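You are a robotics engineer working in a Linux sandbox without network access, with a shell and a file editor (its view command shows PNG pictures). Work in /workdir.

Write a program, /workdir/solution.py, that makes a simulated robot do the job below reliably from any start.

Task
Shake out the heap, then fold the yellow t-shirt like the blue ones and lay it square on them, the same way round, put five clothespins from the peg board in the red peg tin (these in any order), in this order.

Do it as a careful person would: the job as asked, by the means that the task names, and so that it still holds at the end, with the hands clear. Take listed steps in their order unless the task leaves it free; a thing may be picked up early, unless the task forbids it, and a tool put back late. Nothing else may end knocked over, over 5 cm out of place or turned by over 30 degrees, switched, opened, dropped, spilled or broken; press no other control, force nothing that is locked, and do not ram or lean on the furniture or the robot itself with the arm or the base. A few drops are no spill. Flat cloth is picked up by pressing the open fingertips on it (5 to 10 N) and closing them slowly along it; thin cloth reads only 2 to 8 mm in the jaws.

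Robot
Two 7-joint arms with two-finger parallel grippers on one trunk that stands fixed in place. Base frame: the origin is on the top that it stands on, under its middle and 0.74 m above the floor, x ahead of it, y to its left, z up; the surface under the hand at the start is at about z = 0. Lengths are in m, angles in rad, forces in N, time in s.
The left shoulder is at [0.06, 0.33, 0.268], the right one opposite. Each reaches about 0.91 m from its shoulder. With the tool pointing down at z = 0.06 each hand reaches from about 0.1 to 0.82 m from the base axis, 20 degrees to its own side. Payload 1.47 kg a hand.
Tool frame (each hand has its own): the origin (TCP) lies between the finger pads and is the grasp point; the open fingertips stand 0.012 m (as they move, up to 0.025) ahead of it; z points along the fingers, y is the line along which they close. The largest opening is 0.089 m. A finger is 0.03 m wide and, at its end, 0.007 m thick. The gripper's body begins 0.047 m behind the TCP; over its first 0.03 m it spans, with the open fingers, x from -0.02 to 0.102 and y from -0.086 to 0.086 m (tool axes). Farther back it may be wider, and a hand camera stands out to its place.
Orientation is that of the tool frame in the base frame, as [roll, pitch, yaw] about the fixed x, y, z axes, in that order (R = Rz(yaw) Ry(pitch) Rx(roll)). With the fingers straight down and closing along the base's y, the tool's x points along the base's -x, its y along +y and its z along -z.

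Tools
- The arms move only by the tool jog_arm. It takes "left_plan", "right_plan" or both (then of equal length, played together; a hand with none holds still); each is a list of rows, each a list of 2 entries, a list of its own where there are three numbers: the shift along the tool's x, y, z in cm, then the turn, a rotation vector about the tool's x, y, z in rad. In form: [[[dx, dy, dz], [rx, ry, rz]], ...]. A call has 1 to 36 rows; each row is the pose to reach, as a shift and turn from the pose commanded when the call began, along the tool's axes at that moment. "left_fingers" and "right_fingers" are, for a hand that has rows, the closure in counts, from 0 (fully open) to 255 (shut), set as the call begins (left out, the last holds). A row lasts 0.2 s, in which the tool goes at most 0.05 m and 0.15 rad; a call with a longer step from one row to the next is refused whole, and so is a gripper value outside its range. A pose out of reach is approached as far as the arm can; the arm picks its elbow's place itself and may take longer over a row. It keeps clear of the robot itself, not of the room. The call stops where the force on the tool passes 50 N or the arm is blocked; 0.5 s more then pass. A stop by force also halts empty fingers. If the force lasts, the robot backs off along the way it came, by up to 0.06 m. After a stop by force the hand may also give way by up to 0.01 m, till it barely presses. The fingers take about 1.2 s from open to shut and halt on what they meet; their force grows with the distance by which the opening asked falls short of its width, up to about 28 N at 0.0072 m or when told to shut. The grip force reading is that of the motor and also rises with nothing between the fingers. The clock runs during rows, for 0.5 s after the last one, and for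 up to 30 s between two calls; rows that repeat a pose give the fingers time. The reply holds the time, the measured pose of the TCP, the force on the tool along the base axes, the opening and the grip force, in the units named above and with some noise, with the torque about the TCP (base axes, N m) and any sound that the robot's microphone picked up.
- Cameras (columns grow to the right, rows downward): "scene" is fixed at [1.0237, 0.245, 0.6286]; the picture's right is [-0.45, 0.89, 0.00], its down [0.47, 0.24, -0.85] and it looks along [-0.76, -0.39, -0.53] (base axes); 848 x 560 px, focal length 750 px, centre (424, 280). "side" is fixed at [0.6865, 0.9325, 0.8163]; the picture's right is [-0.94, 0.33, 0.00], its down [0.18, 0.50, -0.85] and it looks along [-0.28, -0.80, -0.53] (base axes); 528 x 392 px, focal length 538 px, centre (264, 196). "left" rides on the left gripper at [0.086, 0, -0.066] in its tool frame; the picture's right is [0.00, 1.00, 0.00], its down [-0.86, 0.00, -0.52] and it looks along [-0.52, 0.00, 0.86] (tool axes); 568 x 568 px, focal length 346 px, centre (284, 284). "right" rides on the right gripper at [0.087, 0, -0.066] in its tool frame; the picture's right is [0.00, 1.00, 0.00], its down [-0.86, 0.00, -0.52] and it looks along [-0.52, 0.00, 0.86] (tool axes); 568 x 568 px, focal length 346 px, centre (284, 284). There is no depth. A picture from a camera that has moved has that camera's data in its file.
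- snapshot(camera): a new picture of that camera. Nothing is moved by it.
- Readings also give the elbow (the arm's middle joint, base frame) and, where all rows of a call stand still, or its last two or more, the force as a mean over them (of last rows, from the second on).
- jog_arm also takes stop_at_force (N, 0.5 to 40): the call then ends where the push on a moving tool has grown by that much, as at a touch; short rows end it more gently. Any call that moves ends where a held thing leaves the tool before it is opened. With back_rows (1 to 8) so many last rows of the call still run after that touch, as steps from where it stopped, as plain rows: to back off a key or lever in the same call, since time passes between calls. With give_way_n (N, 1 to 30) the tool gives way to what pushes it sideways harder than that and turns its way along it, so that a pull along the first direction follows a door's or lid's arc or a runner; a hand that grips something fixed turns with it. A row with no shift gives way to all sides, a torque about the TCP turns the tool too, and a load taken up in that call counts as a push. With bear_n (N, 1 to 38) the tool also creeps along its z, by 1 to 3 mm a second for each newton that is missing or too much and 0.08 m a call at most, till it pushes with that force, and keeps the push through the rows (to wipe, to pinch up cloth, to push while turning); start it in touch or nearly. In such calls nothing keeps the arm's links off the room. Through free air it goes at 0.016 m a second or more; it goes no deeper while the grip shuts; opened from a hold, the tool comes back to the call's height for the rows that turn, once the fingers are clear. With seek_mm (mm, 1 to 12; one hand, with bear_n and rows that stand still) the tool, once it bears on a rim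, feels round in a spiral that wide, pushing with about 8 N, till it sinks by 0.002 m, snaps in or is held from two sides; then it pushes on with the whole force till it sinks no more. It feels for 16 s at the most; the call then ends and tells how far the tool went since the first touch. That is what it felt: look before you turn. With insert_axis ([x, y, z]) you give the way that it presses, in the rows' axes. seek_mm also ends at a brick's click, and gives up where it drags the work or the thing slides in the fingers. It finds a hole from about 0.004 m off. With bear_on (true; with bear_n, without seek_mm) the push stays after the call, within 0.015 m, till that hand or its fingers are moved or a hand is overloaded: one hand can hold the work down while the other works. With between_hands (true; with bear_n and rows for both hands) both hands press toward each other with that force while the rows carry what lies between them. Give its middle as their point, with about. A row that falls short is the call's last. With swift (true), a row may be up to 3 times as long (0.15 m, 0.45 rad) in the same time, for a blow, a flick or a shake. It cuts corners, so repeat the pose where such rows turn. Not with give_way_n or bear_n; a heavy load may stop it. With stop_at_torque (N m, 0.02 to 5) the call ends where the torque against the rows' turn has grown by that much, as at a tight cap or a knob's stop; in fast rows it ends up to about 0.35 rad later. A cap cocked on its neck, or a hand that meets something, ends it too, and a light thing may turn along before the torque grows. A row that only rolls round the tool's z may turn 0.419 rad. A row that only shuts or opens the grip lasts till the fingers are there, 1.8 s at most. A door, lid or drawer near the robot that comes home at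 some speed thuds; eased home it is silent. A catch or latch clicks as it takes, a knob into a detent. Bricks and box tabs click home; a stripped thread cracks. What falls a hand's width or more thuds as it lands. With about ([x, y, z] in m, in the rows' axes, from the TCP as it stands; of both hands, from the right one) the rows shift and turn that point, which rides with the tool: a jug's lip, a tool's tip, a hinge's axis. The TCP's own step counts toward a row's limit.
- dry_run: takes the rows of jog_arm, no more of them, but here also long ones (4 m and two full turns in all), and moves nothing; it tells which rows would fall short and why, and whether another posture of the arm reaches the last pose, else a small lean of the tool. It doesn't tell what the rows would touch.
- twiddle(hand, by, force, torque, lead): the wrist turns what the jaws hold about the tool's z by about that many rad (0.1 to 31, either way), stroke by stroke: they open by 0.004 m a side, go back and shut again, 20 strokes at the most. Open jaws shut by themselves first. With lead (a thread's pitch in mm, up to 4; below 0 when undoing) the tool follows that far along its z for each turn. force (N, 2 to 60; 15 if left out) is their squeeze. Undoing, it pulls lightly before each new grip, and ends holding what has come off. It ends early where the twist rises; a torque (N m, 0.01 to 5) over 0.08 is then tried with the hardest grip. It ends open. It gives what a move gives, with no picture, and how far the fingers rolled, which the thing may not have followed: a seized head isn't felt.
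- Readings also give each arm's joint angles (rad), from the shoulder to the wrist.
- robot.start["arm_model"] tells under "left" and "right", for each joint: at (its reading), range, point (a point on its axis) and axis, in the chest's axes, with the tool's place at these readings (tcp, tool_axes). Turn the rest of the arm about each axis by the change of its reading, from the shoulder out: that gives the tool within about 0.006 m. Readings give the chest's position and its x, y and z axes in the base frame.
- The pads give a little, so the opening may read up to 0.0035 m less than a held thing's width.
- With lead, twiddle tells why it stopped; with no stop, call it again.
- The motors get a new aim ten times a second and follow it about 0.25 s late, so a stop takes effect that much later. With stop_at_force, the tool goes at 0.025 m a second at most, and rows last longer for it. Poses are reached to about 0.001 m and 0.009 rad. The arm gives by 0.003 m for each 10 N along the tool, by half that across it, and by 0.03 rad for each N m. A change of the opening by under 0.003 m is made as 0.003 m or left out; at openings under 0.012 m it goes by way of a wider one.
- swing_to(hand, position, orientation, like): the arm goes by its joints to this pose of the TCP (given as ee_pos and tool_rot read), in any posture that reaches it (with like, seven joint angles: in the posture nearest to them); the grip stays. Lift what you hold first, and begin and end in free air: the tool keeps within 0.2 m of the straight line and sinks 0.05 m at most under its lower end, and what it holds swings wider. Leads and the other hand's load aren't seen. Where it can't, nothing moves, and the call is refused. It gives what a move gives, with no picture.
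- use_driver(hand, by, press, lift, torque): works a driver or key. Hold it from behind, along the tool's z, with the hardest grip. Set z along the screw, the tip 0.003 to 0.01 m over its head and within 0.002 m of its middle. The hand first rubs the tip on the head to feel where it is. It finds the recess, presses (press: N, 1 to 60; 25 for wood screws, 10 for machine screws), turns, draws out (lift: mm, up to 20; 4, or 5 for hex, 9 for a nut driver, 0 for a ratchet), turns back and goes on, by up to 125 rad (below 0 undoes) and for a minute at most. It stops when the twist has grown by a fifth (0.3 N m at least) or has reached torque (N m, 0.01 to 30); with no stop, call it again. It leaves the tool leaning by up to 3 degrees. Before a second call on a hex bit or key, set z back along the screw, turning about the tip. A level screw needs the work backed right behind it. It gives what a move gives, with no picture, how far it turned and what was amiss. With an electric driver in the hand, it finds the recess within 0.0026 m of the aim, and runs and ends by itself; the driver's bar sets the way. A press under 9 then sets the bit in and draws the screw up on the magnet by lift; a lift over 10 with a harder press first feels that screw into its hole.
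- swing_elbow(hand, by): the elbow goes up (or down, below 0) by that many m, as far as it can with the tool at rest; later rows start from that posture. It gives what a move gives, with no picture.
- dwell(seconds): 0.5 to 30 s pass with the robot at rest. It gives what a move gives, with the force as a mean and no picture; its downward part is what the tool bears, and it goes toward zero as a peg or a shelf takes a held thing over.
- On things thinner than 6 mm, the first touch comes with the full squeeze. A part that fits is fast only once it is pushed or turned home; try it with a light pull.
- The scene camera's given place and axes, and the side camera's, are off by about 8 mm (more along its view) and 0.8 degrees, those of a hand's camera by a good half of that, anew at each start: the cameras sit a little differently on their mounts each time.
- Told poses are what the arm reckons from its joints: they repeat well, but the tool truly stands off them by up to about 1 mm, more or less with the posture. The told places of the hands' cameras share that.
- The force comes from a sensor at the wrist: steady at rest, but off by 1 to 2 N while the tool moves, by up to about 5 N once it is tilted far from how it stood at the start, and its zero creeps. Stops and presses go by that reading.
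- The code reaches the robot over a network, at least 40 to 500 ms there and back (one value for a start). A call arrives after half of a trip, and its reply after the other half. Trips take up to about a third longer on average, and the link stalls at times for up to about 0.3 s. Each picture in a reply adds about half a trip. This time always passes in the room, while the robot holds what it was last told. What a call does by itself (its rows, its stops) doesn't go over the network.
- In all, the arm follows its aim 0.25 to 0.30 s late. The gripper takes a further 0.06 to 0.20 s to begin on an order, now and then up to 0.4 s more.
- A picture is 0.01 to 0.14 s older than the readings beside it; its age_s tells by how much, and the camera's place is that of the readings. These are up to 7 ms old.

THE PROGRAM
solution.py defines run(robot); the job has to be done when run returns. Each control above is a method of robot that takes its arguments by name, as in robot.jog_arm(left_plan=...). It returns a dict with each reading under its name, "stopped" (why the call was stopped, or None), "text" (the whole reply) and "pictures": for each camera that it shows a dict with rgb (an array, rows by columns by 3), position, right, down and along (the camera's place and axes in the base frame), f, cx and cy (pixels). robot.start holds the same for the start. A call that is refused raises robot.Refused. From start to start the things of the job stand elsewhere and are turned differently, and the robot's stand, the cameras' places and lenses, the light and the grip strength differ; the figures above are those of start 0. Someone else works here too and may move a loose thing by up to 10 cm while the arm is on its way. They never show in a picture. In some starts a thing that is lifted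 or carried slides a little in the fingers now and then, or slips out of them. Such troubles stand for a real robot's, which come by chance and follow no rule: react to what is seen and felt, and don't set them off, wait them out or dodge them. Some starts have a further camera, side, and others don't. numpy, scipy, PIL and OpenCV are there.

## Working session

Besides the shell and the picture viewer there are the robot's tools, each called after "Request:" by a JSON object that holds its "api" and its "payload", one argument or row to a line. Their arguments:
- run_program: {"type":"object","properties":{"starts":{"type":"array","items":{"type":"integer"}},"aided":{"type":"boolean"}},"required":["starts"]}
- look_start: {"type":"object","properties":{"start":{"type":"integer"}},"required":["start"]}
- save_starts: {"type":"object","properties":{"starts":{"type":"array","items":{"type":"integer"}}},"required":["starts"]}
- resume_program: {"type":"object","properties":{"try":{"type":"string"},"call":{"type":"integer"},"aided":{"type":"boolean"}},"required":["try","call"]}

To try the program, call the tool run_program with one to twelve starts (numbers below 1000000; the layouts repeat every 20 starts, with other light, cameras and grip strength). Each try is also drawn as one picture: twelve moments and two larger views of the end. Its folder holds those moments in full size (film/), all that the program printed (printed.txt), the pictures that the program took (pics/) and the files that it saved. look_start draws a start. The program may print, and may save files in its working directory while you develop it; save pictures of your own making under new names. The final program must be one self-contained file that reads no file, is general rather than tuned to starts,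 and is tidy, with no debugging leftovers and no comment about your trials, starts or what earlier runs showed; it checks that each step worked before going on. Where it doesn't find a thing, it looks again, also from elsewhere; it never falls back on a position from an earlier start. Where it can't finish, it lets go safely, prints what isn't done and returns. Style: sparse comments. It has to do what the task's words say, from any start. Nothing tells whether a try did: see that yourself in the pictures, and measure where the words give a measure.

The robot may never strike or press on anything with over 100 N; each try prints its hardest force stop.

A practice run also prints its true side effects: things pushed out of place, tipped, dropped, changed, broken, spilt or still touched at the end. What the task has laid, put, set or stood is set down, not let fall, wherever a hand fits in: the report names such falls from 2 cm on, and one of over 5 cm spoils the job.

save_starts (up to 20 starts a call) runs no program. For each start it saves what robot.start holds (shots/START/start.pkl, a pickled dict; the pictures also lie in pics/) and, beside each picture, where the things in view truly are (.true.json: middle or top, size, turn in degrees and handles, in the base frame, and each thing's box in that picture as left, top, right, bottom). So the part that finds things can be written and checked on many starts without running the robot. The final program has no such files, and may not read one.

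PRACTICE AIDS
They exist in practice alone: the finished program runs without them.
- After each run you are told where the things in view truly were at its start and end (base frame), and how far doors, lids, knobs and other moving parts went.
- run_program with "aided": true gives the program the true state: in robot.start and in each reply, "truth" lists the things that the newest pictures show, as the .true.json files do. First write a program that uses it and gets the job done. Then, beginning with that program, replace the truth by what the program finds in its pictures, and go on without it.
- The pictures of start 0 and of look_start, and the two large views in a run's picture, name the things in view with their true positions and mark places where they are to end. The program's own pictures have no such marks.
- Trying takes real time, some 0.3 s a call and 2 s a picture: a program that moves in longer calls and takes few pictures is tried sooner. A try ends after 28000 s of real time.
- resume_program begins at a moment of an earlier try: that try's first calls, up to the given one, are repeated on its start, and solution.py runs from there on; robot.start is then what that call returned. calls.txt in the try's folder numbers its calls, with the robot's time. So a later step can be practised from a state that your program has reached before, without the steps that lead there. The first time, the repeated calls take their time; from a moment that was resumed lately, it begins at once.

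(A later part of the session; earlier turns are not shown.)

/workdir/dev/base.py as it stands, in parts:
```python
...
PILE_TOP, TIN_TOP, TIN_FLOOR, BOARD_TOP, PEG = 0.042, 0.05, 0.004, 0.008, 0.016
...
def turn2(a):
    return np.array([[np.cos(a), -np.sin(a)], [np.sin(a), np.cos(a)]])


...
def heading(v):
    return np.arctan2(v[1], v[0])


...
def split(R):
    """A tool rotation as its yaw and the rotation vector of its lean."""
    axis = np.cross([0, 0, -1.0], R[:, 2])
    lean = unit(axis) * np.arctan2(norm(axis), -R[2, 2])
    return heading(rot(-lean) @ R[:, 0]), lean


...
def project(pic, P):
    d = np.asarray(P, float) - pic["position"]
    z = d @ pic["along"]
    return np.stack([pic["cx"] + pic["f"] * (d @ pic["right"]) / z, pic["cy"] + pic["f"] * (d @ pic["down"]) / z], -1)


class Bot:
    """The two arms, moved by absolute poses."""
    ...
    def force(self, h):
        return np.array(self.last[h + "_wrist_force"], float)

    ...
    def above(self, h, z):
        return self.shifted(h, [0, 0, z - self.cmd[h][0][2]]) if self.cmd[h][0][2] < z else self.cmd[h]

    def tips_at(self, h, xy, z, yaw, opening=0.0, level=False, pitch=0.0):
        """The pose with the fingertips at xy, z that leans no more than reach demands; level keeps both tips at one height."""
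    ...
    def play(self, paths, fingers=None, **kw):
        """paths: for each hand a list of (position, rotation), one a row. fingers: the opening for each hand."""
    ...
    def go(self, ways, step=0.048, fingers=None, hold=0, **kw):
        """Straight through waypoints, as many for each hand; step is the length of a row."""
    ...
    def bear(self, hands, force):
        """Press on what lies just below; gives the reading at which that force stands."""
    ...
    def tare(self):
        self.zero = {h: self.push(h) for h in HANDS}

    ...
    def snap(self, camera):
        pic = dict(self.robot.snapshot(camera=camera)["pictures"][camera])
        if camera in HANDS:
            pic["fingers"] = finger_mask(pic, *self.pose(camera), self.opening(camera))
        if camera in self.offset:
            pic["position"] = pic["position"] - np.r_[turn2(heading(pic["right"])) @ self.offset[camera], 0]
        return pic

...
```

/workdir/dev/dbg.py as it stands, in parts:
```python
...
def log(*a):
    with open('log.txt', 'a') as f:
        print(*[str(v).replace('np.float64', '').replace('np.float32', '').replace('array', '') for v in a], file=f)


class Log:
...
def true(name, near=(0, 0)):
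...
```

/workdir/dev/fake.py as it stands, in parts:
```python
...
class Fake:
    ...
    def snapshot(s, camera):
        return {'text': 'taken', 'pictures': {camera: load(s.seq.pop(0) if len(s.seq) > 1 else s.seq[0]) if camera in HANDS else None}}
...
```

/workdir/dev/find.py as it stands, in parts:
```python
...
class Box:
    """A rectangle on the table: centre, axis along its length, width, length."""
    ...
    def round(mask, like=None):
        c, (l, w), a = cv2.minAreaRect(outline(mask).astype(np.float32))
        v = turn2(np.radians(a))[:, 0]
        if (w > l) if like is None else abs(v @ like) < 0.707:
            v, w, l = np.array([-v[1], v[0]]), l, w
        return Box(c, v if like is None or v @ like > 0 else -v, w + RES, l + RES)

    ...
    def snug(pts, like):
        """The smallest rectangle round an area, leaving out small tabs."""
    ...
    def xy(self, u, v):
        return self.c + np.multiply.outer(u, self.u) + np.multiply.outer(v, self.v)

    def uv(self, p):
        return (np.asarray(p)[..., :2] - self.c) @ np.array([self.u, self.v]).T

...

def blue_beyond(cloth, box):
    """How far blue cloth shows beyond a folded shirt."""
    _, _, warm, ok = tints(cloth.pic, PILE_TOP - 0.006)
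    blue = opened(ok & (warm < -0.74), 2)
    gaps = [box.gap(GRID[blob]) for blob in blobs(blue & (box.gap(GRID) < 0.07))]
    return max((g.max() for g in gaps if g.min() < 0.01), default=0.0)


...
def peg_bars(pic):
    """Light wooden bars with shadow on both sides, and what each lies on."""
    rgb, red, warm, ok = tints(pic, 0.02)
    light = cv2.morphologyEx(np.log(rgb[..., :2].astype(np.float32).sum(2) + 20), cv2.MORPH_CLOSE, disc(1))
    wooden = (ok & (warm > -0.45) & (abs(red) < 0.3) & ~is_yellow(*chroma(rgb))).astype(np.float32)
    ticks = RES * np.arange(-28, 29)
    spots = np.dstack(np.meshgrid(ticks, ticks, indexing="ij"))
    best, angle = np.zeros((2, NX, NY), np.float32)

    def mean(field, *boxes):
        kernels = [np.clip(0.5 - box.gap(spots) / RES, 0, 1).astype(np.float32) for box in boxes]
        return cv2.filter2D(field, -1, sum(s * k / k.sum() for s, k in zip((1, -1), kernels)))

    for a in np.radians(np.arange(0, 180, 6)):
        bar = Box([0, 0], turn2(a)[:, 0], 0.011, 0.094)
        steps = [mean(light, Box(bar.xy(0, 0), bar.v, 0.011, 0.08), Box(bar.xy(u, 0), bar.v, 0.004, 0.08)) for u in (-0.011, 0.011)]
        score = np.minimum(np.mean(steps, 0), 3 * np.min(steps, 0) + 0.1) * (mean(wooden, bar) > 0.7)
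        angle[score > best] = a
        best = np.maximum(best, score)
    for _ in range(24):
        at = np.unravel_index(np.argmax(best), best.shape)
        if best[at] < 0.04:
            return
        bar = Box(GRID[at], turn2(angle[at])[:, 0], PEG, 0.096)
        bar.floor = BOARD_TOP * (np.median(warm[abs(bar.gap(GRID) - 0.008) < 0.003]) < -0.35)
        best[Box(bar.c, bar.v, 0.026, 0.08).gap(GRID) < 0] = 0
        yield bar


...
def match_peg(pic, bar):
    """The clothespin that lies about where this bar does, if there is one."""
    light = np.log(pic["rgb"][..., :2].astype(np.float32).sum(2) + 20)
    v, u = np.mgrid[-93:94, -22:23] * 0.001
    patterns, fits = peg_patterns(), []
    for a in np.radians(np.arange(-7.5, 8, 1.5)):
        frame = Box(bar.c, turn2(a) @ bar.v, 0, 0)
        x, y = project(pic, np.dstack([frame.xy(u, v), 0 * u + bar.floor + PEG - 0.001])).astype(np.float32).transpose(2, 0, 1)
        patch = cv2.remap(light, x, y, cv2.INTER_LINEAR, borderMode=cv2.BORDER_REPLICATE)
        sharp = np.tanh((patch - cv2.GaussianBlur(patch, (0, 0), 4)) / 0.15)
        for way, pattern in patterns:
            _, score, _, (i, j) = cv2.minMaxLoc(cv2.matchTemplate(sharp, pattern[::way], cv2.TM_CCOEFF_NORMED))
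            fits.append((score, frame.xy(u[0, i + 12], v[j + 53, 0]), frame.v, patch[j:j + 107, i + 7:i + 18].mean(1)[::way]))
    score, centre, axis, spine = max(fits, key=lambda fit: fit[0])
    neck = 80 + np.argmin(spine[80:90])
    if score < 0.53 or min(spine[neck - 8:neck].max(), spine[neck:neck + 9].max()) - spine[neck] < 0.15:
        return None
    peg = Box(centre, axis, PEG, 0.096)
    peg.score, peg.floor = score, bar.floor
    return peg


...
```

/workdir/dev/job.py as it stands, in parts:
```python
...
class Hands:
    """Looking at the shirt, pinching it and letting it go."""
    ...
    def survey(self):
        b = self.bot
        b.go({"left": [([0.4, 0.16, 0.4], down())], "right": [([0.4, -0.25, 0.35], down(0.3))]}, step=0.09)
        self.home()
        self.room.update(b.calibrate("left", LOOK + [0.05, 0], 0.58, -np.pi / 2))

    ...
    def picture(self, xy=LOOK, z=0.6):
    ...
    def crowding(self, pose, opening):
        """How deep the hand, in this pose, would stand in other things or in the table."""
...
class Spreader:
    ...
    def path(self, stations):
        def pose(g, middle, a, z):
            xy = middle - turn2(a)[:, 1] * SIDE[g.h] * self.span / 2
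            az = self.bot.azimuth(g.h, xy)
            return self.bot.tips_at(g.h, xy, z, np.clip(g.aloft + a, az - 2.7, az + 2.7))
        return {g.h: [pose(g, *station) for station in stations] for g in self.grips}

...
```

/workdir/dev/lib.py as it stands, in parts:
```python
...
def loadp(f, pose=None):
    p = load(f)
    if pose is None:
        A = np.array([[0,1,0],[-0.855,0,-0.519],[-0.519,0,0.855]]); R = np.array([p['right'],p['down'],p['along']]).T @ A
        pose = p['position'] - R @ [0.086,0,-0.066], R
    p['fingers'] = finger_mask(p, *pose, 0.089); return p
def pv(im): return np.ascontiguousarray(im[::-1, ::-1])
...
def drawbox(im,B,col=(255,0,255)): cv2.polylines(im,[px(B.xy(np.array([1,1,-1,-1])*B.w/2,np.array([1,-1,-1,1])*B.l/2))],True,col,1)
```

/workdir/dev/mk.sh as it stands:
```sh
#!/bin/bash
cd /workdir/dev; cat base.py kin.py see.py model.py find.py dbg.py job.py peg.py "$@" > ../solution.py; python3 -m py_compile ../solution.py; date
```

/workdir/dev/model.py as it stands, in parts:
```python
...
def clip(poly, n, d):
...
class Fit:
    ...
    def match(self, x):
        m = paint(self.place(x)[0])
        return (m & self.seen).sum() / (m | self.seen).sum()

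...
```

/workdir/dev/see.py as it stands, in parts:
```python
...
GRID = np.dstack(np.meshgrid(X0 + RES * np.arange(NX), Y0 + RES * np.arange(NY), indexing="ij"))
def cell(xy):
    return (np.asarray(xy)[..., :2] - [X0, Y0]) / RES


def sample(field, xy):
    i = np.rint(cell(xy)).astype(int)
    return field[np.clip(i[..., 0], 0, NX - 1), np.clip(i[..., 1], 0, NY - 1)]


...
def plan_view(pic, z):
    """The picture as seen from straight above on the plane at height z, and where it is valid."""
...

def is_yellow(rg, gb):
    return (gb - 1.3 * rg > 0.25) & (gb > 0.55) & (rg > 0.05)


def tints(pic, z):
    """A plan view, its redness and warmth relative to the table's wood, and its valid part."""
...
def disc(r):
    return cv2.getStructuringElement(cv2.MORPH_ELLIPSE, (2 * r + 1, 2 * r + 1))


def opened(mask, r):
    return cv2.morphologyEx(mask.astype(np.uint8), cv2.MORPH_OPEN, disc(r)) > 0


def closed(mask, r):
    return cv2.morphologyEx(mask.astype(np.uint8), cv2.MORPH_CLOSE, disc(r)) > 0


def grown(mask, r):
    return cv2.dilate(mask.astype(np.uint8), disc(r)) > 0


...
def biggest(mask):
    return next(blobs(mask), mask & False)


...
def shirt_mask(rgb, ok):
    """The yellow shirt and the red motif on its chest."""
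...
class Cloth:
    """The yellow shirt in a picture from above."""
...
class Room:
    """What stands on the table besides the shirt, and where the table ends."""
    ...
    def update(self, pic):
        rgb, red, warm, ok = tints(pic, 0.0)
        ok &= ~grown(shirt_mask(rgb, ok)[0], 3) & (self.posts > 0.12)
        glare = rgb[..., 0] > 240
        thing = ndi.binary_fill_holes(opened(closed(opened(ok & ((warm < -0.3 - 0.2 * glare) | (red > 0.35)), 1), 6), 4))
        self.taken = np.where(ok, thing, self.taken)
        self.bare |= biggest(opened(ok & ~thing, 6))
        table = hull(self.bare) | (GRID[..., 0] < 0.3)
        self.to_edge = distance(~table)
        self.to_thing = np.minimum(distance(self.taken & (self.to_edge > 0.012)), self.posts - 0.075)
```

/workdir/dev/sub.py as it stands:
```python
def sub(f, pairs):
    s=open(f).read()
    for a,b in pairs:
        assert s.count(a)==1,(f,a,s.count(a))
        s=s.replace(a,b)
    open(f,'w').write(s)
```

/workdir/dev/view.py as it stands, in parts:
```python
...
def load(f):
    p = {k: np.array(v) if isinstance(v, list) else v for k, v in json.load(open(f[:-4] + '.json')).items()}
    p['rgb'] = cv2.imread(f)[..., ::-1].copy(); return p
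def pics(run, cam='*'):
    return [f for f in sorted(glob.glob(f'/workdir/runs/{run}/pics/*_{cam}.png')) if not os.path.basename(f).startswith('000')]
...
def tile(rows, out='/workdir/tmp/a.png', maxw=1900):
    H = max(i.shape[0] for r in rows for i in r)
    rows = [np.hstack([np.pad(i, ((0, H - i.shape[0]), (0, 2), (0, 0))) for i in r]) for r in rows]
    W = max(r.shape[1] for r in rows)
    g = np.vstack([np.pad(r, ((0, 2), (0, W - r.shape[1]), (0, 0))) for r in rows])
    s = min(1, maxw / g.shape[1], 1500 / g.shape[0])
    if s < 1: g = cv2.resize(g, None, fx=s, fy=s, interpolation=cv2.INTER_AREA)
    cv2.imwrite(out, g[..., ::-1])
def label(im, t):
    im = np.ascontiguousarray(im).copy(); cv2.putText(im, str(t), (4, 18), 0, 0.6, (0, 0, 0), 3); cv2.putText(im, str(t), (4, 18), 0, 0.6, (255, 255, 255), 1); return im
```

View /workdir/tmp/a.png

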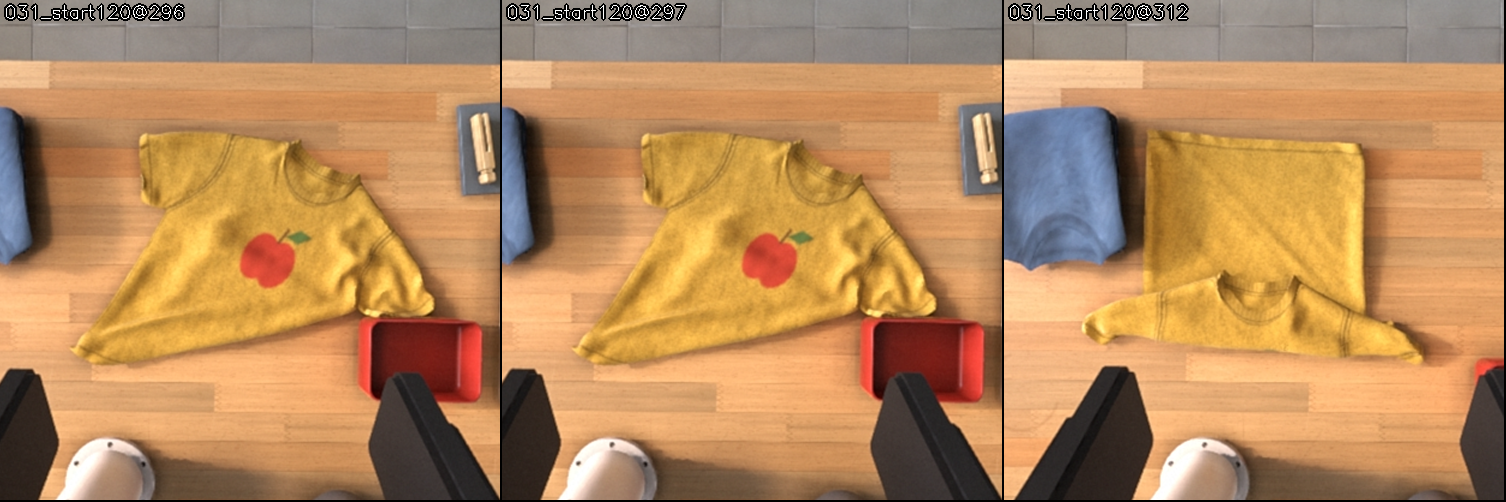

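```bash
cd /workdir/runs; python3 - <<'EOF'
import glob,re,os,collections,time
R=collections.defaultdict(list)
for d in sorted(glob.glob('0*_start*')):
    f=d+'/log.txt'
    if not os.path.exists(f): continue
    L=[(int(m.group(1)),int(m.group(2)),m.group(3)) for m in (re.match(r'\[(\d+)\] \S+ real=(\d+) t=(\S+)',l) for l in open(f)) if m]
    if not L: continue
    t=[float(x[2]) for x in L if x[2]!='None']
    R[d[:3]].append((d[9:],L[-1][0],L[-1][1],round(L[-1][1]/max(t[-1]-t[0],1),1),time.strftime('%H:%M',time.gmtime(os.path.getmtime(f)))))
for k,v in R.items():
    if int(k)>=14: print(k,len(v),v)
EOF
nproc; uptime
```

```text
014 1 [('19', 27, 261, 7.2, '21:01')]
015 12 [('0', 266, 4737, 8.1, '22:40'), ('1', 274, 4423, 8.9, '22:35'), ('10', 281, 4257, 8.4, '22:32'), ('11', 282, 4533, 8.4, '22:37'), ('2', 265, 4575, 7.9, '22:38'), ('3', 269, 4181, 7.9, '22:32'), ('4', 285, 4486, 8.0, '22:37'), ('5', 287, 4381, 8.1, '22:35'), ('6', 266, 4681, 7.8, '22:40'), ('7', 266, 4332, 8.6, '22:33'), ('8', 262, 4585, 8.4, '22:38'), ('9', 282, 4353, 8.3, '22:35')]
016 1 [('1', 116, 991, 5.2, '23:27')]
017 12 [('0', 155, 2094, 6.3, '00:12'), ('10', 141, 1694, 7.0, '00:05'), ('11', 148, 1883, 6.8, '00:08'), ('12', 164, 1967, 6.9, '00:09'), ('2', 141, 2023, 6.5, '00:11'), ('3', 161, 2010, 6.7, '00:10'), ('4', 113, 1601, 7.3, '00:04'), ('5', 146, 1916, 7.3, '00:09'), ('6', 157, 2108, 6.4, '00:13'), ('7', 122, 1756, 7.7, '00:07'), ('8', 124, 1907, 7.4, '00:09'), ('9', 186, 2236, 6.8, '00:14')]
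018 1 [('1', 98, 293, 1.7, '00:26')]
019 1 [('1', 79, 227, 1.6, '00:32')]
020 10 [('0', 118, 460, 1.8, '00:41'), ('10', 197, 566, 1.7, '00:44'), ('2', 79, 303, 1.8, '00:38'), ('3', 79, 281, 1.8, '00:38'), ('4', 150, 524, 1.8, '00:43'), ('5', 79, 249, 1.7, '00:38'), ('6', 79, 308, 1.8, '00:38'), ('7', 79, 272, 1.8, '00:38'), ('8', 79, 260, 1.7, '00:39'), ('9', 124, 429, 1.8, '00:40')]
021 6 [('0', 48, 109, 1.3, '00:48'), ('10', 49, 102, 1.4, '00:48'), ('13', 49, 99, 1.3, '00:48'), ('16', 49, 121, 1.3, '00:48'), ('4', 49, 107, 1.3, '00:48'), ('9', 49, 96, 1.4, '00:48')]
022 8 [('0', 87, 253, 1.6, '01:05'), ('10', 84, 211, 1.7, '01:04'), ('31', 87, 215, 1.7, '01:04'), ('32', 86, 239, 1.6, '01:05'), ('35', 87, 210, 1.7, '01:05'), ('37', 86, 242, 1.6, '01:06'), ('4', 86, 246, 1.7, '01:05'), ('9', 87, 227, 1.7, '01:05')]
023 10 [('0', 150, 1559, 5.4, '01:34'), ('1', 159, 1532, 5.8, '01:35'), ('2', 119, 1001, 4.6, '01:26'), ('3', 118, 912, 5.1, '01:24'), ('4', 287, 2864, 5.2, '01:57'), ('5', 179, 1898, 5.9, '01:40'), ('6', 158, 1950, 5.7, '01:41'), ('7', 280, 2957, 5.7, '01:58'), ('8', 321, 3639, 5.5, '02:09'), ('9', 451, 4624, 5.4, '02:26')]
024 1 [('6', 38, 240, 4.7, '03:01')]
025 1 [('6', 40, 269, 4.2, '03:09')]
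026 1 [('6', 23, 196, 4.9, '03:14')]
027 6 [('0', 164, 1527, 4.4, '03:49'), ('2', 252, 2321, 4.3, '04:02'), ('3', 270, 2442, 4.4, '04:04'), ('4', 159, 1388, 4.6, '03:46'), ('7', 206, 1699, 4.6, '03:51'), ('8', 180, 1557, 4.4, '03:49')]
028 5 [('101', 505, 3934, 4.2, '05:21'), ('105', 261, 1560, 3.9, '04:42'), ('106', 468, 3386, 3.9, '05:12'), ('109', 391, 2822, 3.9, '05:03'), ('110', 413, 3209, 4.3, '05:09')]
029 6 [('111', 517, 4937, 5.0, '06:53'), ('112', 536, 2633, 2.7, '06:14'), ('113', 387, 3164, 4.9, '06:23'), ('114', 504, 3621, 4.1, '06:31'), ('115', 269, 2162, 4.7, '06:07'), ('116', 498, 5190, 5.5, '06:57')]
030 1 [('112', 26, 253, 5.3, '07:32')]
031 5 [('117', 622, 5334, 4.7, '09:03'), ('118', 308, 2390, 4.1, '08:14'), ('119', 715, 6125, 4.5, '09:16'), ('120', 828, 7705, 4.4, '09:43'), ('122', 743, 6162, 4.3, '09:17')]
2
 09:48:17 up 15:09,  0 users,  load average: 0.08, 0.04, 0.01
```

```bash
cd /workdir/dev; cat > e11.py <<'EOF'


def run(robot):
    robot = Log(robot)
    b = Bot(robot)
    hands = Hands(b)
    hands.survey()
    hands.picture()
    def watch(what):
        b.snap("left")
        log('check', what, b.cmd["right"][0], b.force("right"), true('red peg tin'))
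    watch('start')
    g = SimpleNamespace(h="right", xy=np.array([0.317, -0.121]), shift=np.array([-0.001, 0.02]), yaw=0.17, width=0.045, pitch=0.0, twist=0, cost=0)
    spot = lambda height: b.tips_at(g.h, g.xy, height, g.yaw, g.width, True, g.pitch)
    log('check crowd', hands.crowding(spot(0.003), 0.045), [round(float(sample(hands.room.to_thing, [x, -0.12])), 3) for x in (0.29, 0.3, 0.31, 0.32)])
    b.go({g.h: [b.above(g.h, 0.12), spot(0.11), spot(0.06)]}, step=0.1, fingers={g.h: g.width}, hold=1)
    watch('above')
    b.tare()
    b.go({g.h: [spot(0.01)]}, step=0.03)
    watch('down')
    level = b.bear(["right"], 7)
    watch('bear')
    b.play({g.h: [(b.cmd[g.h][0] + np.r_[g.shift, 0] * t, b.cmd[g.h][1]) for t in (0.4, 0.8, 1, 1)]}, {g.h: 0}, bear_n=level)
    watch('shut')
    b.go({g.h: [b.tips_at(g.h, g.xy + g.shift, 0.11, g.yaw), b.tips_at(g.h, [0.44, -0.03], 0.36, 0.4)]}, step=0.07)
    watch('up')
EOF
./mk.sh e11.py
```

```text
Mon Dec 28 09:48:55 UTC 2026
```

Request:
{"api": "run_program", "payload": {
  "starts": [120],
  "aided": true
}}

```text
start 120: the program ran to its end; ended at 30 s after 21 calls; force stops 0; side effects: peg tin was pushed out of place; picture: runs/032_start120/film.png
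truly, at the start (base frame, m): yellow t-shirt middle [0.427, 0.139, 0.035], its own corners (two of the hem, then the upper outer ends) [[0.383, 0.147, 0.001], [0.433, 0.167, 0.002], [0.543, 0.149, 0.001], [0.387, 0.082, 0.001]], the middle of its top edge [0.457, 0.14, 0.057], 18% lying open; clothespin middle [0.554, -0.382, 0.016], turned 0.0 degrees; peg tin top [0.247, -0.099, 0.004], turned 90.0 degrees; clothespin middle [0.556, -0.335, 0.016], turned -174.0 degrees; clothespin middle [0.541, -0.195, 0.016], turned -172.0 degrees; clothespin middle [0.549, -0.288, 0.016], turned 5.0 degrees; clothespin middle [0.551, -0.241, 0.016], turned -179.0 degrees; washing tub middle [0.304, -0.313, 0.035], turned -1.0 degrees; red peg tin middle [0.247, -0.099, 0.025], turned 90.0 degrees; peg board middle [0.551, -0.288, 0.004], turned -176.0 degrees
truly, at the end (base frame, m): yellow t-shirt middle [0.427, 0.139, 0.035], its own corners (two of the hem, then the upper outer ends) [[0.383, 0.147, 0.001], [0.433, 0.167, 0.002], [0.543, 0.149, 0.001], [0.387, 0.082, 0.001]], the middle of its top edge [0.457, 0.14, 0.057], 18% lying open; clothespin middle [0.554, -0.382, 0.016], turned 0.0 degrees; peg tin top [0.201, -0.126, 0.004], turned 91.0 degrees; clothespin middle [0.556, -0.335, 0.016], turned -174.0 degrees; clothespin middle [0.541, -0.195, 0.016], turned -172.0 degrees; clothespin middle [0.549, -0.288, 0.016], turned 5.0 degrees; clothespin middle [0.551, -0.241, 0.016], turned -179.0 degrees; red peg tin middle [0.201, -0.126, 0.025], turned 91.0 degrees
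```

```bash
cd /workdir/dev; grep -h "^check" ../runs/032_start120/log.txt
```

```text
check start [ 0.44 -0.3   0.3 ] [0.1 0.1 0.2] TRUE [0.247, -0.099, 0.025] 90.0
check crowd 0 [0.004, 0.014, 0.024, 0.034]
check above [ 0.317 -0.121  0.082] [0.  0.4 0.7] TRUE [0.247, -0.099, 0.025] 90.0
check down [ 0.317 -0.121  0.032] [-0.6  0.4  0.5] TRUE [0.201, -0.126, 0.025] 91.0
check bear [ 0.317 -0.121  0.024] [-1.7  0.   6.7] TRUE [0.201, -0.126, 0.025] 91.0
check shut [ 0.316 -0.099  0.025] [-1.6  2.   6.1] TRUE [0.201, -0.126, 0.025] 91.0
check up [ 0.44  -0.03   0.385] [-0.1 -0.4  0.2] TRUE [0.201, -0.126, 0.025] 91.0
```

```bash
cd /workdir/dev; cat lib.py; cat view.py | head -30; grep -m1 "^offset" ../runs/032_start120/log.txt; ls ../runs/032_start120/pics | head -20; ls ../shots | head -30; python3 -c "
import json
for t in json.load(open('/workdir/shots/0/pics/000_scene.true.json')) if False else []: pass
import glob
print(glob.glob('/workdir/shots/0/**/*.true.json',recursive=True))
"
```

```text
exec(open('/workdir/dev/view.py').read())
for _f in ('kin','see','model','find','layouts'): exec(open(f'/workdir/dev/{_f}.py').read())
np.set_printoptions(precision=3, suppress=True, linewidth=200)
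def loadp(f, pose=None):
    p = load(f)
    if pose is None:
        A = np.array([[0,1,0],[-0.855,0,-0.519],[-0.519,0,0.855]]); R = np.array([p['right'],p['down'],p['along']]).T @ A
        pose = p['position'] - R @ [0.086,0,-0.066], R
    p['fingers'] = finger_mask(p, *pose, 0.089); return p
def pv(im): return np.ascontiguousarray(im[::-1, ::-1])
def px(p): return np.rint(cell(p)[...,::-1]).astype(np.int32)
def drawbox(im,B,col=(255,0,255)): cv2.polylines(im,[px(B.xy(np.array([1,1,-1,-1])*B.w/2,np.array([1,-1,-1,1])*B.l/2))],True,col,1)
import sys, json, glob, os, numpy as np, cv2
exec(open('/workdir/dev/base.py').read())
def load(f):
    p = {k: np.array(v) if isinstance(v, list) else v for k, v in json.load(open(f[:-4] + '.json')).items()}
    p['rgb'] = cv2.imread(f)[..., ::-1].copy(); return p
def pics(run, cam='*'):
    return [f for f in sorted(glob.glob(f'/workdir/runs/{run}/pics/*_{cam}.png')) if not os.path.basename(f).startswith('000')]
def ortho(p, z=0.005, x=(0.05, 0.76), y=(-0.12, 0.48), res=0.0016):
    X, Y = np.meshgrid(np.arange(x[1], x[0], -res), np.arange(y[1], y[0], -res), indexing='ij')
    uv = project(p, np.dstack([X, Y, X * 0 + z])).astype(np.float32)
    return cv2.remap(p['rgb'], uv[..., 0], uv[..., 1], cv2.INTER_CUBIC)
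def tile(rows, out='/workdir/tmp/a.png', maxw=1900):
    H = max(i.shape[0] for r in rows for i in r)
    rows = [np.hstack([np.pad(i, ((0, H - i.shape[0]), (0, 2), (0, 0))) for i in r]) for r in rows]
    W = max(r.shape[1] for r in rows)
    g = np.vstack([np.pad(r, ((0, 2), (0, W - r.shape[1]), (0, 0))) for r in rows])
    s = min(1, maxw / g.shape[1], 1500 / g.shape[0])
    if s < 1: g = cv2.resize(g, None, fx=s, fy=s, interpolation=cv2.INTER_AREA)
    cv2.imwrite(out, g[..., ::-1])
def label(im, t):
    im = np.ascontiguousarray(im).copy(); cv2.putText(im, str(t), (4, 18), 0, 0.6, (0, 0, 0), 3); cv2.putText(im, str(t), (4, 18), 0, 0.6, (255, 255, 255), 1); return im
offset left [-0. -0.]
000_left.json
000_left.png
000_right.json
000_right.png
000_scene.json
000_scene.png
000_side.json
000_side.png
006_left.json
006_left.png
009_left.json
009_left.png
011_left.json
011_left.png
012_left.json
012_left.png
015_left.json
015_left.png
017_left.json
017_left.png
0
1
10
11
12
13
14
15
16
17
18
19
2
3
4
5
6
7
8
9
['/workdir/shots/0/pics/000_side.true.json', '/workdir/shots/0/pics/000_scene.true.json', '/workdir/shots/0/pics/000_right.true.json', '/workdir/shots/0/pics/000_left.true.json']
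```

```bash
cd /workdir/dev; grep -i "tin" ../shots/0/pics/000_scene.true.json | head -c 600; python3 - <<'EOF'
import json
for t in json.load(open('/workdir/shots/0/pics/000_scene.true.json')):
    if 'tin' in t['name'] or 'board' in t['name'] or 'tub' in t['name']: print(t)
EOF
cat > rm.py <<'EOF'
exec(open('/workdir/dev/lib.py').read())
import re
TIN={'031_start120':(0.247,-0.099,90),'031_start117':(0.381,-0.133,69),'031_start118':(0.376,-0.098,97),'031_start119':(0.334,-0.109,117),'031_start122':(0.361,-0.105,80)}
ims=[]
for d,(x,y,a) in TIN.items():
    off=np.array([float(v) for v in re.search(r'offset left \[(.*?)\]',open(f'/workdir/runs/{d}/log.txt').read()).group(1).split()])
    room=Room([np.array([0.06,0.33]),np.array([0.06,-0.33]),np.zeros(2)])
    fs=pics(d,'left')
    for f in fs[:1]+fs[2:7]:
        p=loadp(f); p['position']=p['position']-np.r_[turn2(heading(p['right']))@off,0]
        room.update(p)
    im=plan_view(p,0.0)[0].copy()
    m=(room.to_thing<=0).astype(np.uint8)
    cv2.drawContours(im,cv2.findContours(m,cv2.RETR_LIST,cv2.CHAIN_APPROX_NONE)[0],-1,(0,255,0),1)
    B=Box([x,y],turn2(np.radians(a))[:,0],0.11,0.15); drawbox(im,B,(255,255,255))
    rim=np.vstack([B.xy(s*B.w/2+0*np.arange(9),np.linspace(-.06,.06,9)) for s in (1,-1)]+[B.xy(np.linspace(-.04,.04,9),s*B.l/2+0*np.arange(9)) for s in (1,-1)])
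    print(d,off,sample(room.to_thing,rim).reshape(4,9).max(1))
    i,j=np.rint(cell([x,y])).astype(int)
    ims.append(label(cv2.resize(pv(im[i-70:i+70,j-70:j+70]),None,fx=2.5,fy=2.5,interpolation=cv2.INTER_NEAREST),d[4:]))
tile([ims])
EOF
python3 rm.py
```

```text
{"time_s": 0.0, "things": [{"name": "yellow t-shirt", "centre": [0.427, 0.139, 0.035], "corners": [[0.546, 0.146, 0.012], [0.445, 0.246, 0.002], [0.334, 0.141, 0.007], [0.418, 0.036, 0.007]], "top_z": 0.116, "own_corners": [[0.383, 0.147, 0.001], [0.433, 0.167, 0.002], [0.543, 0.149, 0.001], [0.387, 0.082, 0.001]], "lies_open": 0.18, "neck": [0.457, 0.14, 0.057], "box": [509, 370, 693, 560]}, {"name": "clothespin", "centre": [0.554, -0.382, 0.016], "size": [0.096, 0.016, 0.016], "yaw": 0.0, "tilt": 0, "foot_top_z": [0.008, 0.024], "box": [114, 370, 181, 427]}, {"name": "peg tin", "top": [0.247031_start120 [ 0. -0.] [ 0.017 -0.002  0.019  0.002]
031_start117 [ 0.006 -0.006] [-0.016  0.014  0.003  0.006]
031_start118 [ 0.001 -0.002] [-0.002  0.004  0.004 -0.018]
031_start119 [ 0.    -0.004] [ 0.006  0.006  0.019 -0.01 ]
031_start122 [0. 0.] [-0.004  0.006  0.004 -0.01 ]Traceback (most recent call last):
  File "<stdin>", line 3, in <module>
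TypeError: string indices must be integers, not 'str'
```

View /workdir/tmp/a.png

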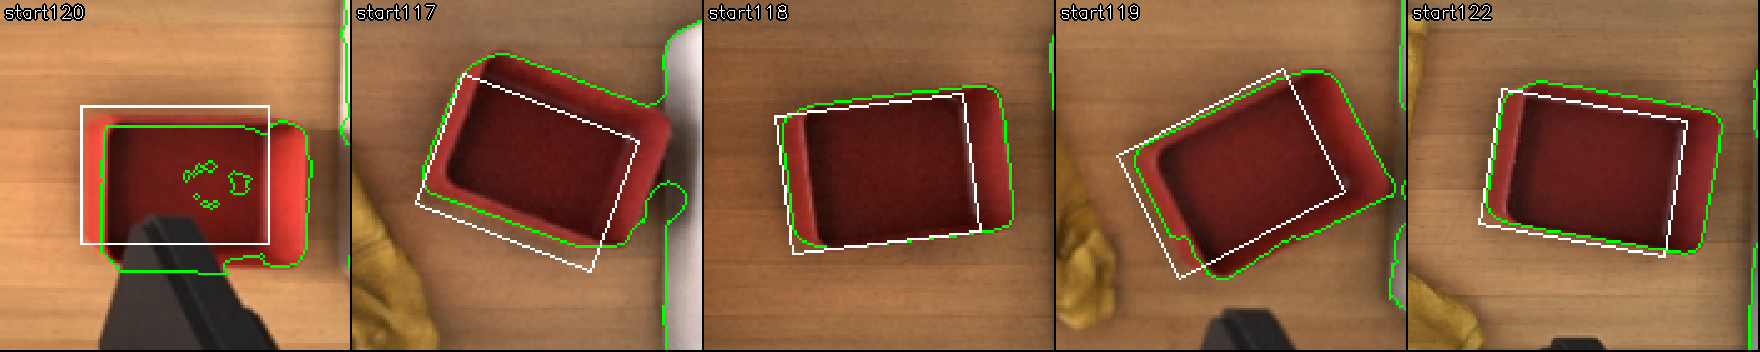

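```bash
cd /workdir/dev; cat > rm2.py <<'EOF'
exec(open('/workdir/dev/lib.py').read())
import re
p=loadp(pics('031_start120','left')[4]); rgb,red,warm,ok=tints(p,0.0)
for y in np.arange(-0.005,-0.06,-0.006): print(round(y,3),sample(rgb,[0.27,y]),round(float(sample(red,[0.27,y])),2),round(float(sample(warm,[0.27,y])),2))
for x in np.arange(0.31,0.27,-0.004): print(round(x,3),sample(rgb,[x,-0.1]),round(float(sample(red,[x,-0.1])),2),round(float(sample(warm,[x,-0.1])),2))
m=ok&~grown(shirt_mask(rgb,ok)[0],3)&(GRID[...,0]<0.65)&(GRID[...,1]>0)&(GRID[...,0]>0.15)
print(np.percentile(red[m],[50,99,99.9]), np.percentile(red[m&(rgb[...,0]>215)],[50,99,99.9]))
S=[]
for f in sorted(glob.glob('/workdir/runs/0[23][0-9]_start1??/log.txt')):
    if f[14:17] not in ('028','029','031'): continue
    for l in open(f):
        if l.startswith('strip'):
            S.append(np.array(eval(l[6:].strip())).astype(float))
S=np.array(S); print(len(S)); print('left',np.median(S[...,0],0),'\nright',np.median(S[...,1],0),'\nwidth',np.median(S[...,1]-S[...,0],0),'\nsd',np.std(S[...,1]-S[...,0],0))
q=[]
for f in sorted(glob.glob('/workdir/runs/031_start1??/log.txt')):
    L=open(f).read().split('\n')
    for a,b in zip(L,L[1:]):
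        if 'snapshot' in b and a.startswith('      r p=[0.4'): q.append(eval(re.search(r'q=(\[.*?\])',a).group(1))[2])
print(len(q),np.percentile(np.abs(q),[25,50,75,90,97]))
EOF
python3 rm2.py
```

```text
-0.005 [215 139  86] 0.1 0.15
-0.011 [212 141  89] 0.09 0.13
-0.017 [201 134  83] 0.08 0.14
-0.023 [197 119  77] 0.2 0.22
-0.029 [235  99  69] 0.52 0.47
-0.035 [252  80  62] 0.79 0.63
-0.041 [253  90  77] 0.67 0.42
-0.047 [61 11  8] 0.95 0.73
-0.053 [53 18 15] 0.66 0.4
-0.059 [64 23 20] 0.64 0.38
0.31 [170 113  70] 0.09 0.15
0.306 [167 110  69] 0.09 0.15
0.302 [155 102  64] 0.1 0.15
0.298 [160 102  69] 0.14 0.11
0.294 [159  73  54] 0.41 0.29
0.29 [150  54  47] 0.68 0.44
0.286 [98 26 20] 0.89 0.7
0.282 [102  30  23] 0.83 0.66
0.278 [104  30  23] 0.84 0.68
0.274 [104  30  24] 0.85 0.67
[-0.007  0.142  0.176] [-0.011  0.075  0.086]
40
left [-0.089 -0.09  -0.091 -0.091 -0.092 -0.09  -0.085 -0.088 -0.086] 
right [0.09  0.091 0.09  0.089 0.087 0.085 0.084 0.083 0.085] 
width [0.179 0.179 0.181 0.181 0.18  0.175 0.17  0.171 0.172] 
sd [0.013 0.013 0.012 0.012 0.012 0.012 0.01  0.01  0.01 ]
301 [0.14  0.34  0.604 0.728 0.808]
```

```bash
cd /workdir/dev; cat cr.py; cat > co.py <<'EOF'
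exec(open('/workdir/dev/lib.py').read())
import re,pickle
def packets(runs):
    for d in sorted(glob.glob('/workdir/runs/0*_start1??')):
        if d[14:17] not in runs: continue
        fs=sorted(glob.glob(d+'/pics/*_left.png')); k=0; L=open(d+'/log.txt').read().split('\n')
        for i,l in enumerate(L):
            m=re.match(r'\[(\d+)\] snapshot.*camera=left',l)
            if m: k+=1; n=m.group(1)
            if l.startswith('packet'):
                yaw=np.radians(float(re.search(r'\] (\S+) size',l).group(1)))
                top=any(x.startswith('RESULT') for x in L[i+1:i+3])
                yield d[14:17]+'_'+d[-3:]+'@'+n, fs[k], yaw, top
out=[]
for name,f,yaw,top in packets(sys.argv[1:]):
    c=Cloth(loadp(f),PILE_TOP+0.015 if top else 0.018); box=Box.snug(c.pts,turn2(yaw)[:,0])
    out.append((name,f,top,(box.c,box.v,box.w,box.l)))
pickle.dump(out,open('/workdir/tmp/packets.pkl','wb')); print(len(out))
EOF
python3 co.py 028 029 031
cat > co2.py <<'EOF'
exec(open('/workdir/dev/lib.py').read())
import pickle
P=pickle.load(open('/workdir/tmp/packets.pkl','rb'))
ims=[]
for name,f,top,b in [p for p in P if p[2]][:16]:
    box=Box(*b); pic=loadp(f); z=0.05 if top else 0.012
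    v,u=np.mgrid[-15:85,-100:101]*0.001
    x,y=project(pic,np.dstack([box.xy(u,v-box.l/2),0*u+z])).astype(np.float32).transpose(2,0,1)
    im=cv2.remap(pic['rgb'],x,y,cv2.INTER_CUBIC)
    light=np.log(im[...,:2].astype(np.float32).sum(2)+20); light=cv2.GaussianBlur(light,(0,0),0.8)
    bh=cv2.morphologyEx(light,cv2.MORPH_BLACKHAT,disc(3))
    g=np.clip(bh*1500,0,255).astype(np.uint8)[...,None].repeat(3,2)
    ims.append(label(cv2.resize(np.vstack([im[::-1],g[::-1]]),None,fx=1.6,fy=1.6),name))
tile([ims[i:i+6] for i in range(0,len(ims),6)])
EOF
python3 co2.py
```

```text
exec(open('/workdir/dev/lib.py').read())
import re
def crease(cloth, box):
    rg, gb = chroma(cloth.rgb)
    uv = box.uv(GRID)
    plain = ~grown(~is_yellow(rg, gb), 5) & (box.gap(GRID) < -0.022) & (norm(uv + [0, box.l / 2]) > 0.085)
    light = np.log(cloth.rgb[..., :2].astype(np.float32).sum(2) + 20)
    g = ndi.gaussian_gradient_magnitude(light, 1.5)
    return np.percentile(g[plain], [50, 90, 97]), g * plain
rows=[]
for d in sorted(glob.glob('/workdir/runs/02[3-9]*'))+sorted(glob.glob('/workdir/runs/03*')):
    if not os.path.exists(d+'/log.txt'): continue
    fs=sorted(glob.glob(d+'/pics/*_left.png'))
    k=0; items=[]
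    n0=len(fs)-sum(1 for l in open(d+'/log.txt') if re.match(r'\[\d+\] snapshot.*camera=left',l))
    for l in open(d+'/log.txt'):
        if re.match(r'\[\d+\] snapshot.*camera=left',l): k+=1
        m=re.match(r'packet \[(.*?)\] (\S+) ',l)
        if m: items.append([fs[n0+k-1],np.radians(float(m.group(2))),0.018])
        if l.startswith('RESULT'): items[-1][2]=0.057
    for i,(f,a,z) in enumerate(items):
        if i and z<0.05: continue
        c=Cloth(loadp(f),z); B=Box.snug(c.pts,turn2(a)[:,0]); s,g=crease(c,B)
        im=ortho(loadp(f),z,x=(B.c[0]-0.15,B.c[0]+0.15),y=(B.c[1]-0.15,B.c[1]+0.15),res=0.00125)
        rows.append((s[2],label(im,'%s %s %.0f %.0f %.0f'%(d.split('/')[-1].replace('start',''),'P' if z>0.05 else 'T',*(1000*s)))))
rows.sort(key=lambda r:r[0]); ims=[r[1] for r in rows]
tile([ims[i:i+8] for i in range(0,len(ims),8)])
76
```

View /workdir/tmp/a.png

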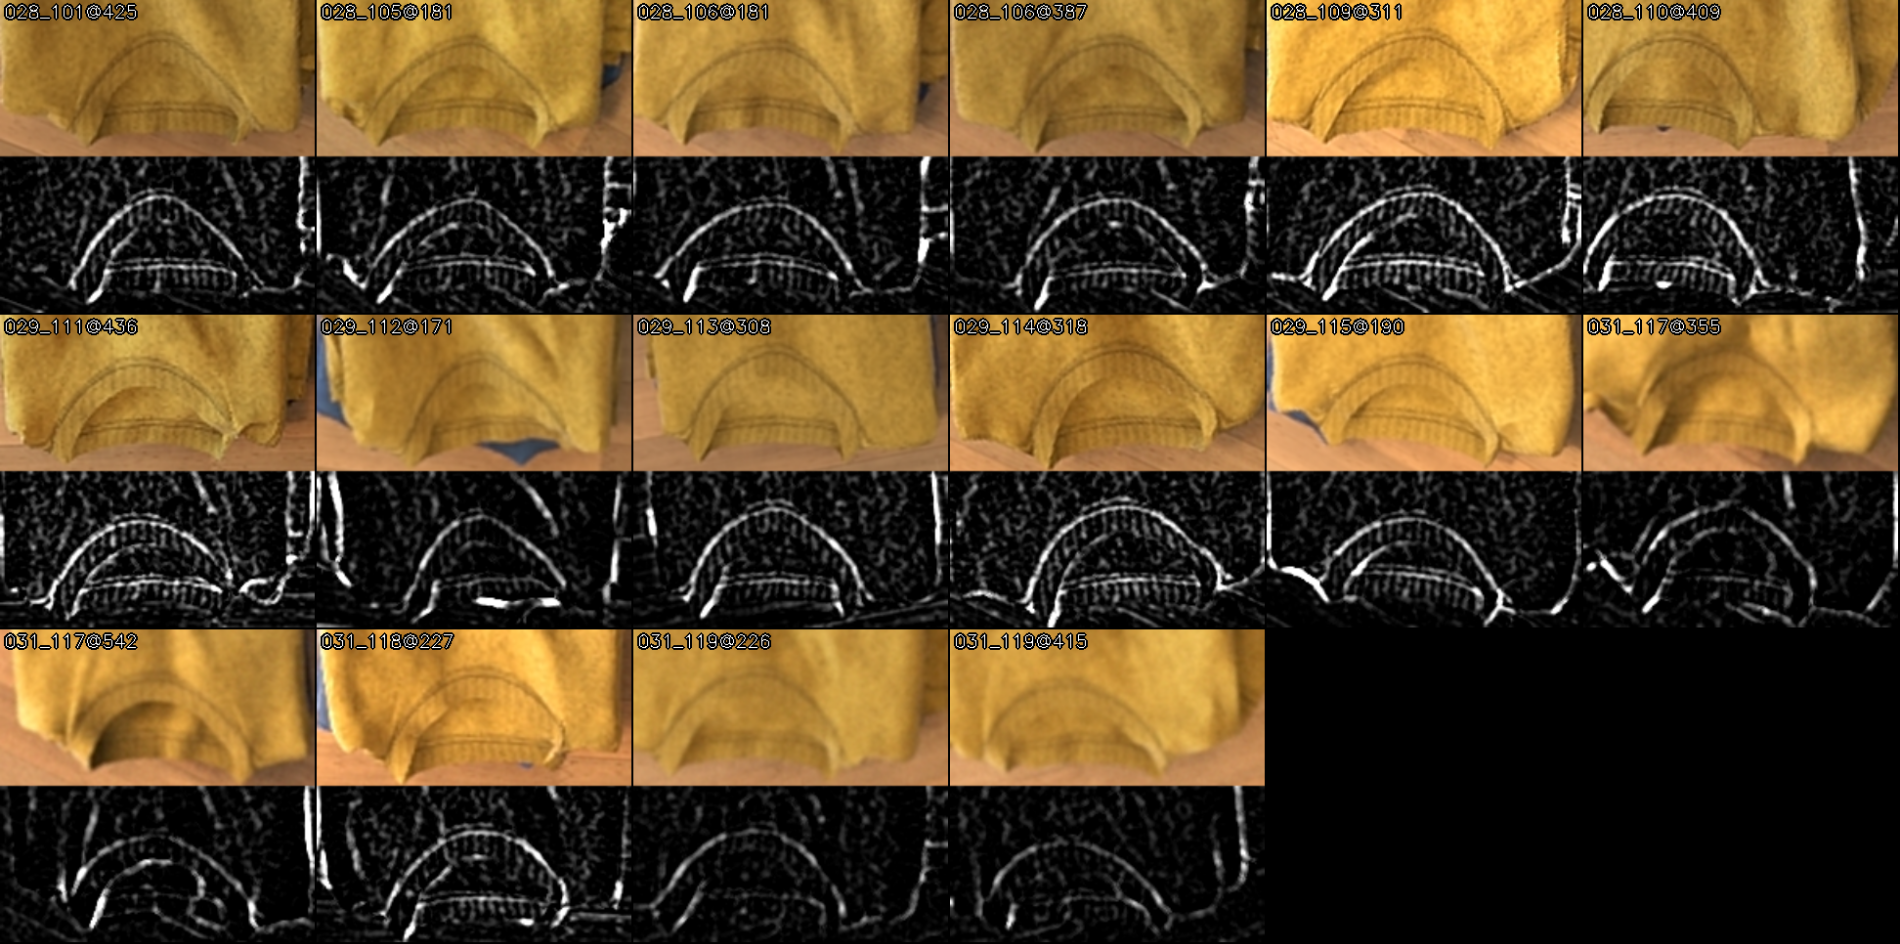

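```bash
cd /workdir/dev; cat > /tmp/ed.py <<'EOF'
import sys; sys.path.insert(0,'/workdir/dev')
from sub import sub
sub('find.py', [('''def blue_beyond(''', '''def collar_offset(cloth, box):
    """How far the arc of the collar's seam lies to the side of a folded shirt's middle."""
    light = cv2.GaussianBlur(lightness(cloth.rgb), (0, 0), 0.5)
    seams = cv2.GaussianBlur(np.minimum(cv2.morphologyEx(light, cv2.MORPH_BLACKHAT, disc(2)), 0.04), (0, 0), 0.7)
    u, v, half, t = np.meshgrid(np.arange(-0.05, 0.05, 0.001), np.arange(0.04, 0.08, 0.002), np.arange(0.036, 0.058, 0.004), np.linspace(-1, 1, 31))
    score = sample(seams, box.xy(u + half * t, v - 0.04 * t ** 2 - box.l / 2)).mean(-1)
    collar_offset.best = [a[..., 0].flat[np.argmax(score)] for a in (u, v, half)], score.max()  # DBG
    return u[..., 0].flat[np.argmax(score)]


def blue_beyond('''),
('''    light = np.log(cloth.rgb[..., :2].astype(np.float32).sum(2) + 20)
    return np.percentile(ndi.gaussian_gradient_magnitude(light, 1.5)''', '''    return np.percentile(ndi.gaussian_gradient_magnitude(lightness(cloth.rgb), 1.5)'''),
('np.log(rgb[..., :2].astype(np.float32).sum(2) + 20), cv2.MORPH_CLOSE', 'lightness(rgb), cv2.MORPH_CLOSE'),
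('light = np.log(pic["rgb"][..., :2].astype(np.float32).sum(2) + 20)', 'light = lightness(pic["rgb"])'),
])
sub('see.py', [('''def is_yellow(''', '''def lightness(rgb):
    return np.log(rgb[..., :2].astype(np.float32).sum(2) + 20)


def is_yellow('''),
('''        thing = ndi.binary_fill_holes(opened(closed(opened(ok & ((warm < -0.3 - 0.2 * glare) | (red > 0.35)), 1), 6), 4))
        self.taken = np.where(ok, thing, self.taken)
        self.bare |= biggest(opened(ok & ~thing, 6))
''', '''        thing = opened(ok & (warm < -0.3 - 0.2 * glare), 1) | grown(opened(ok & (red > 0.35), 1), 2)
        self.taken = ndi.binary_fill_holes(opened(closed(np.where(ok, thing, self.taken), 6), 4))
        self.bare |= biggest(opened(ok & ~self.taken, 6))
''')])
EOF
python3 /tmp/ed.py; cat > co3.py <<'EOF'
exec(open('/workdir/dev/lib.py').read())
import pickle,time
P=pickle.load(open('/workdir/tmp/packets.pkl','rb'))
ims=[]
for name,f,top,b in P:
    box=Box(*b); pic=loadp(f); z=0.057 if top else 0.018
    c=Cloth(pic,z); t0=time.time(); u0=collar_offset(c,box); dt=time.time()-t0
    (u0,v0,half),sc=collar_offset.best
    v,u=np.mgrid[-15:85,-100:101]*0.001
    x,y=project(pic,np.dstack([box.xy(u,v-box.l/2),0*u+z])).astype(np.float32).transpose(2,0,1)
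    im=cv2.remap(pic['rgb'],x,y,cv2.INTER_CUBIC)
    for t in np.linspace(-1,1,7): cv2.circle(im,(int(round(100+1000*(u0+half*t))),int(round(15+1000*(v0-0.04*t*t)))),1,(0,0,255),-1)
    m=box.uv(GRID[c.motif].mean(0))[0]
    im=np.ascontiguousarray(im[::-1]); cv2.putText(im,'%s%s %.0f m%.0f'%(name[4:],'P' if top else '',1000*u0,1000*m),(2,11),0,0.42,(0,0,0),1); ims.append(im)
print(dt)
tile([ims[i:i+9] for i in range(0,len(ims),9)])
EOF
python3 co3.py
```

```text
0.03260469436645508
```

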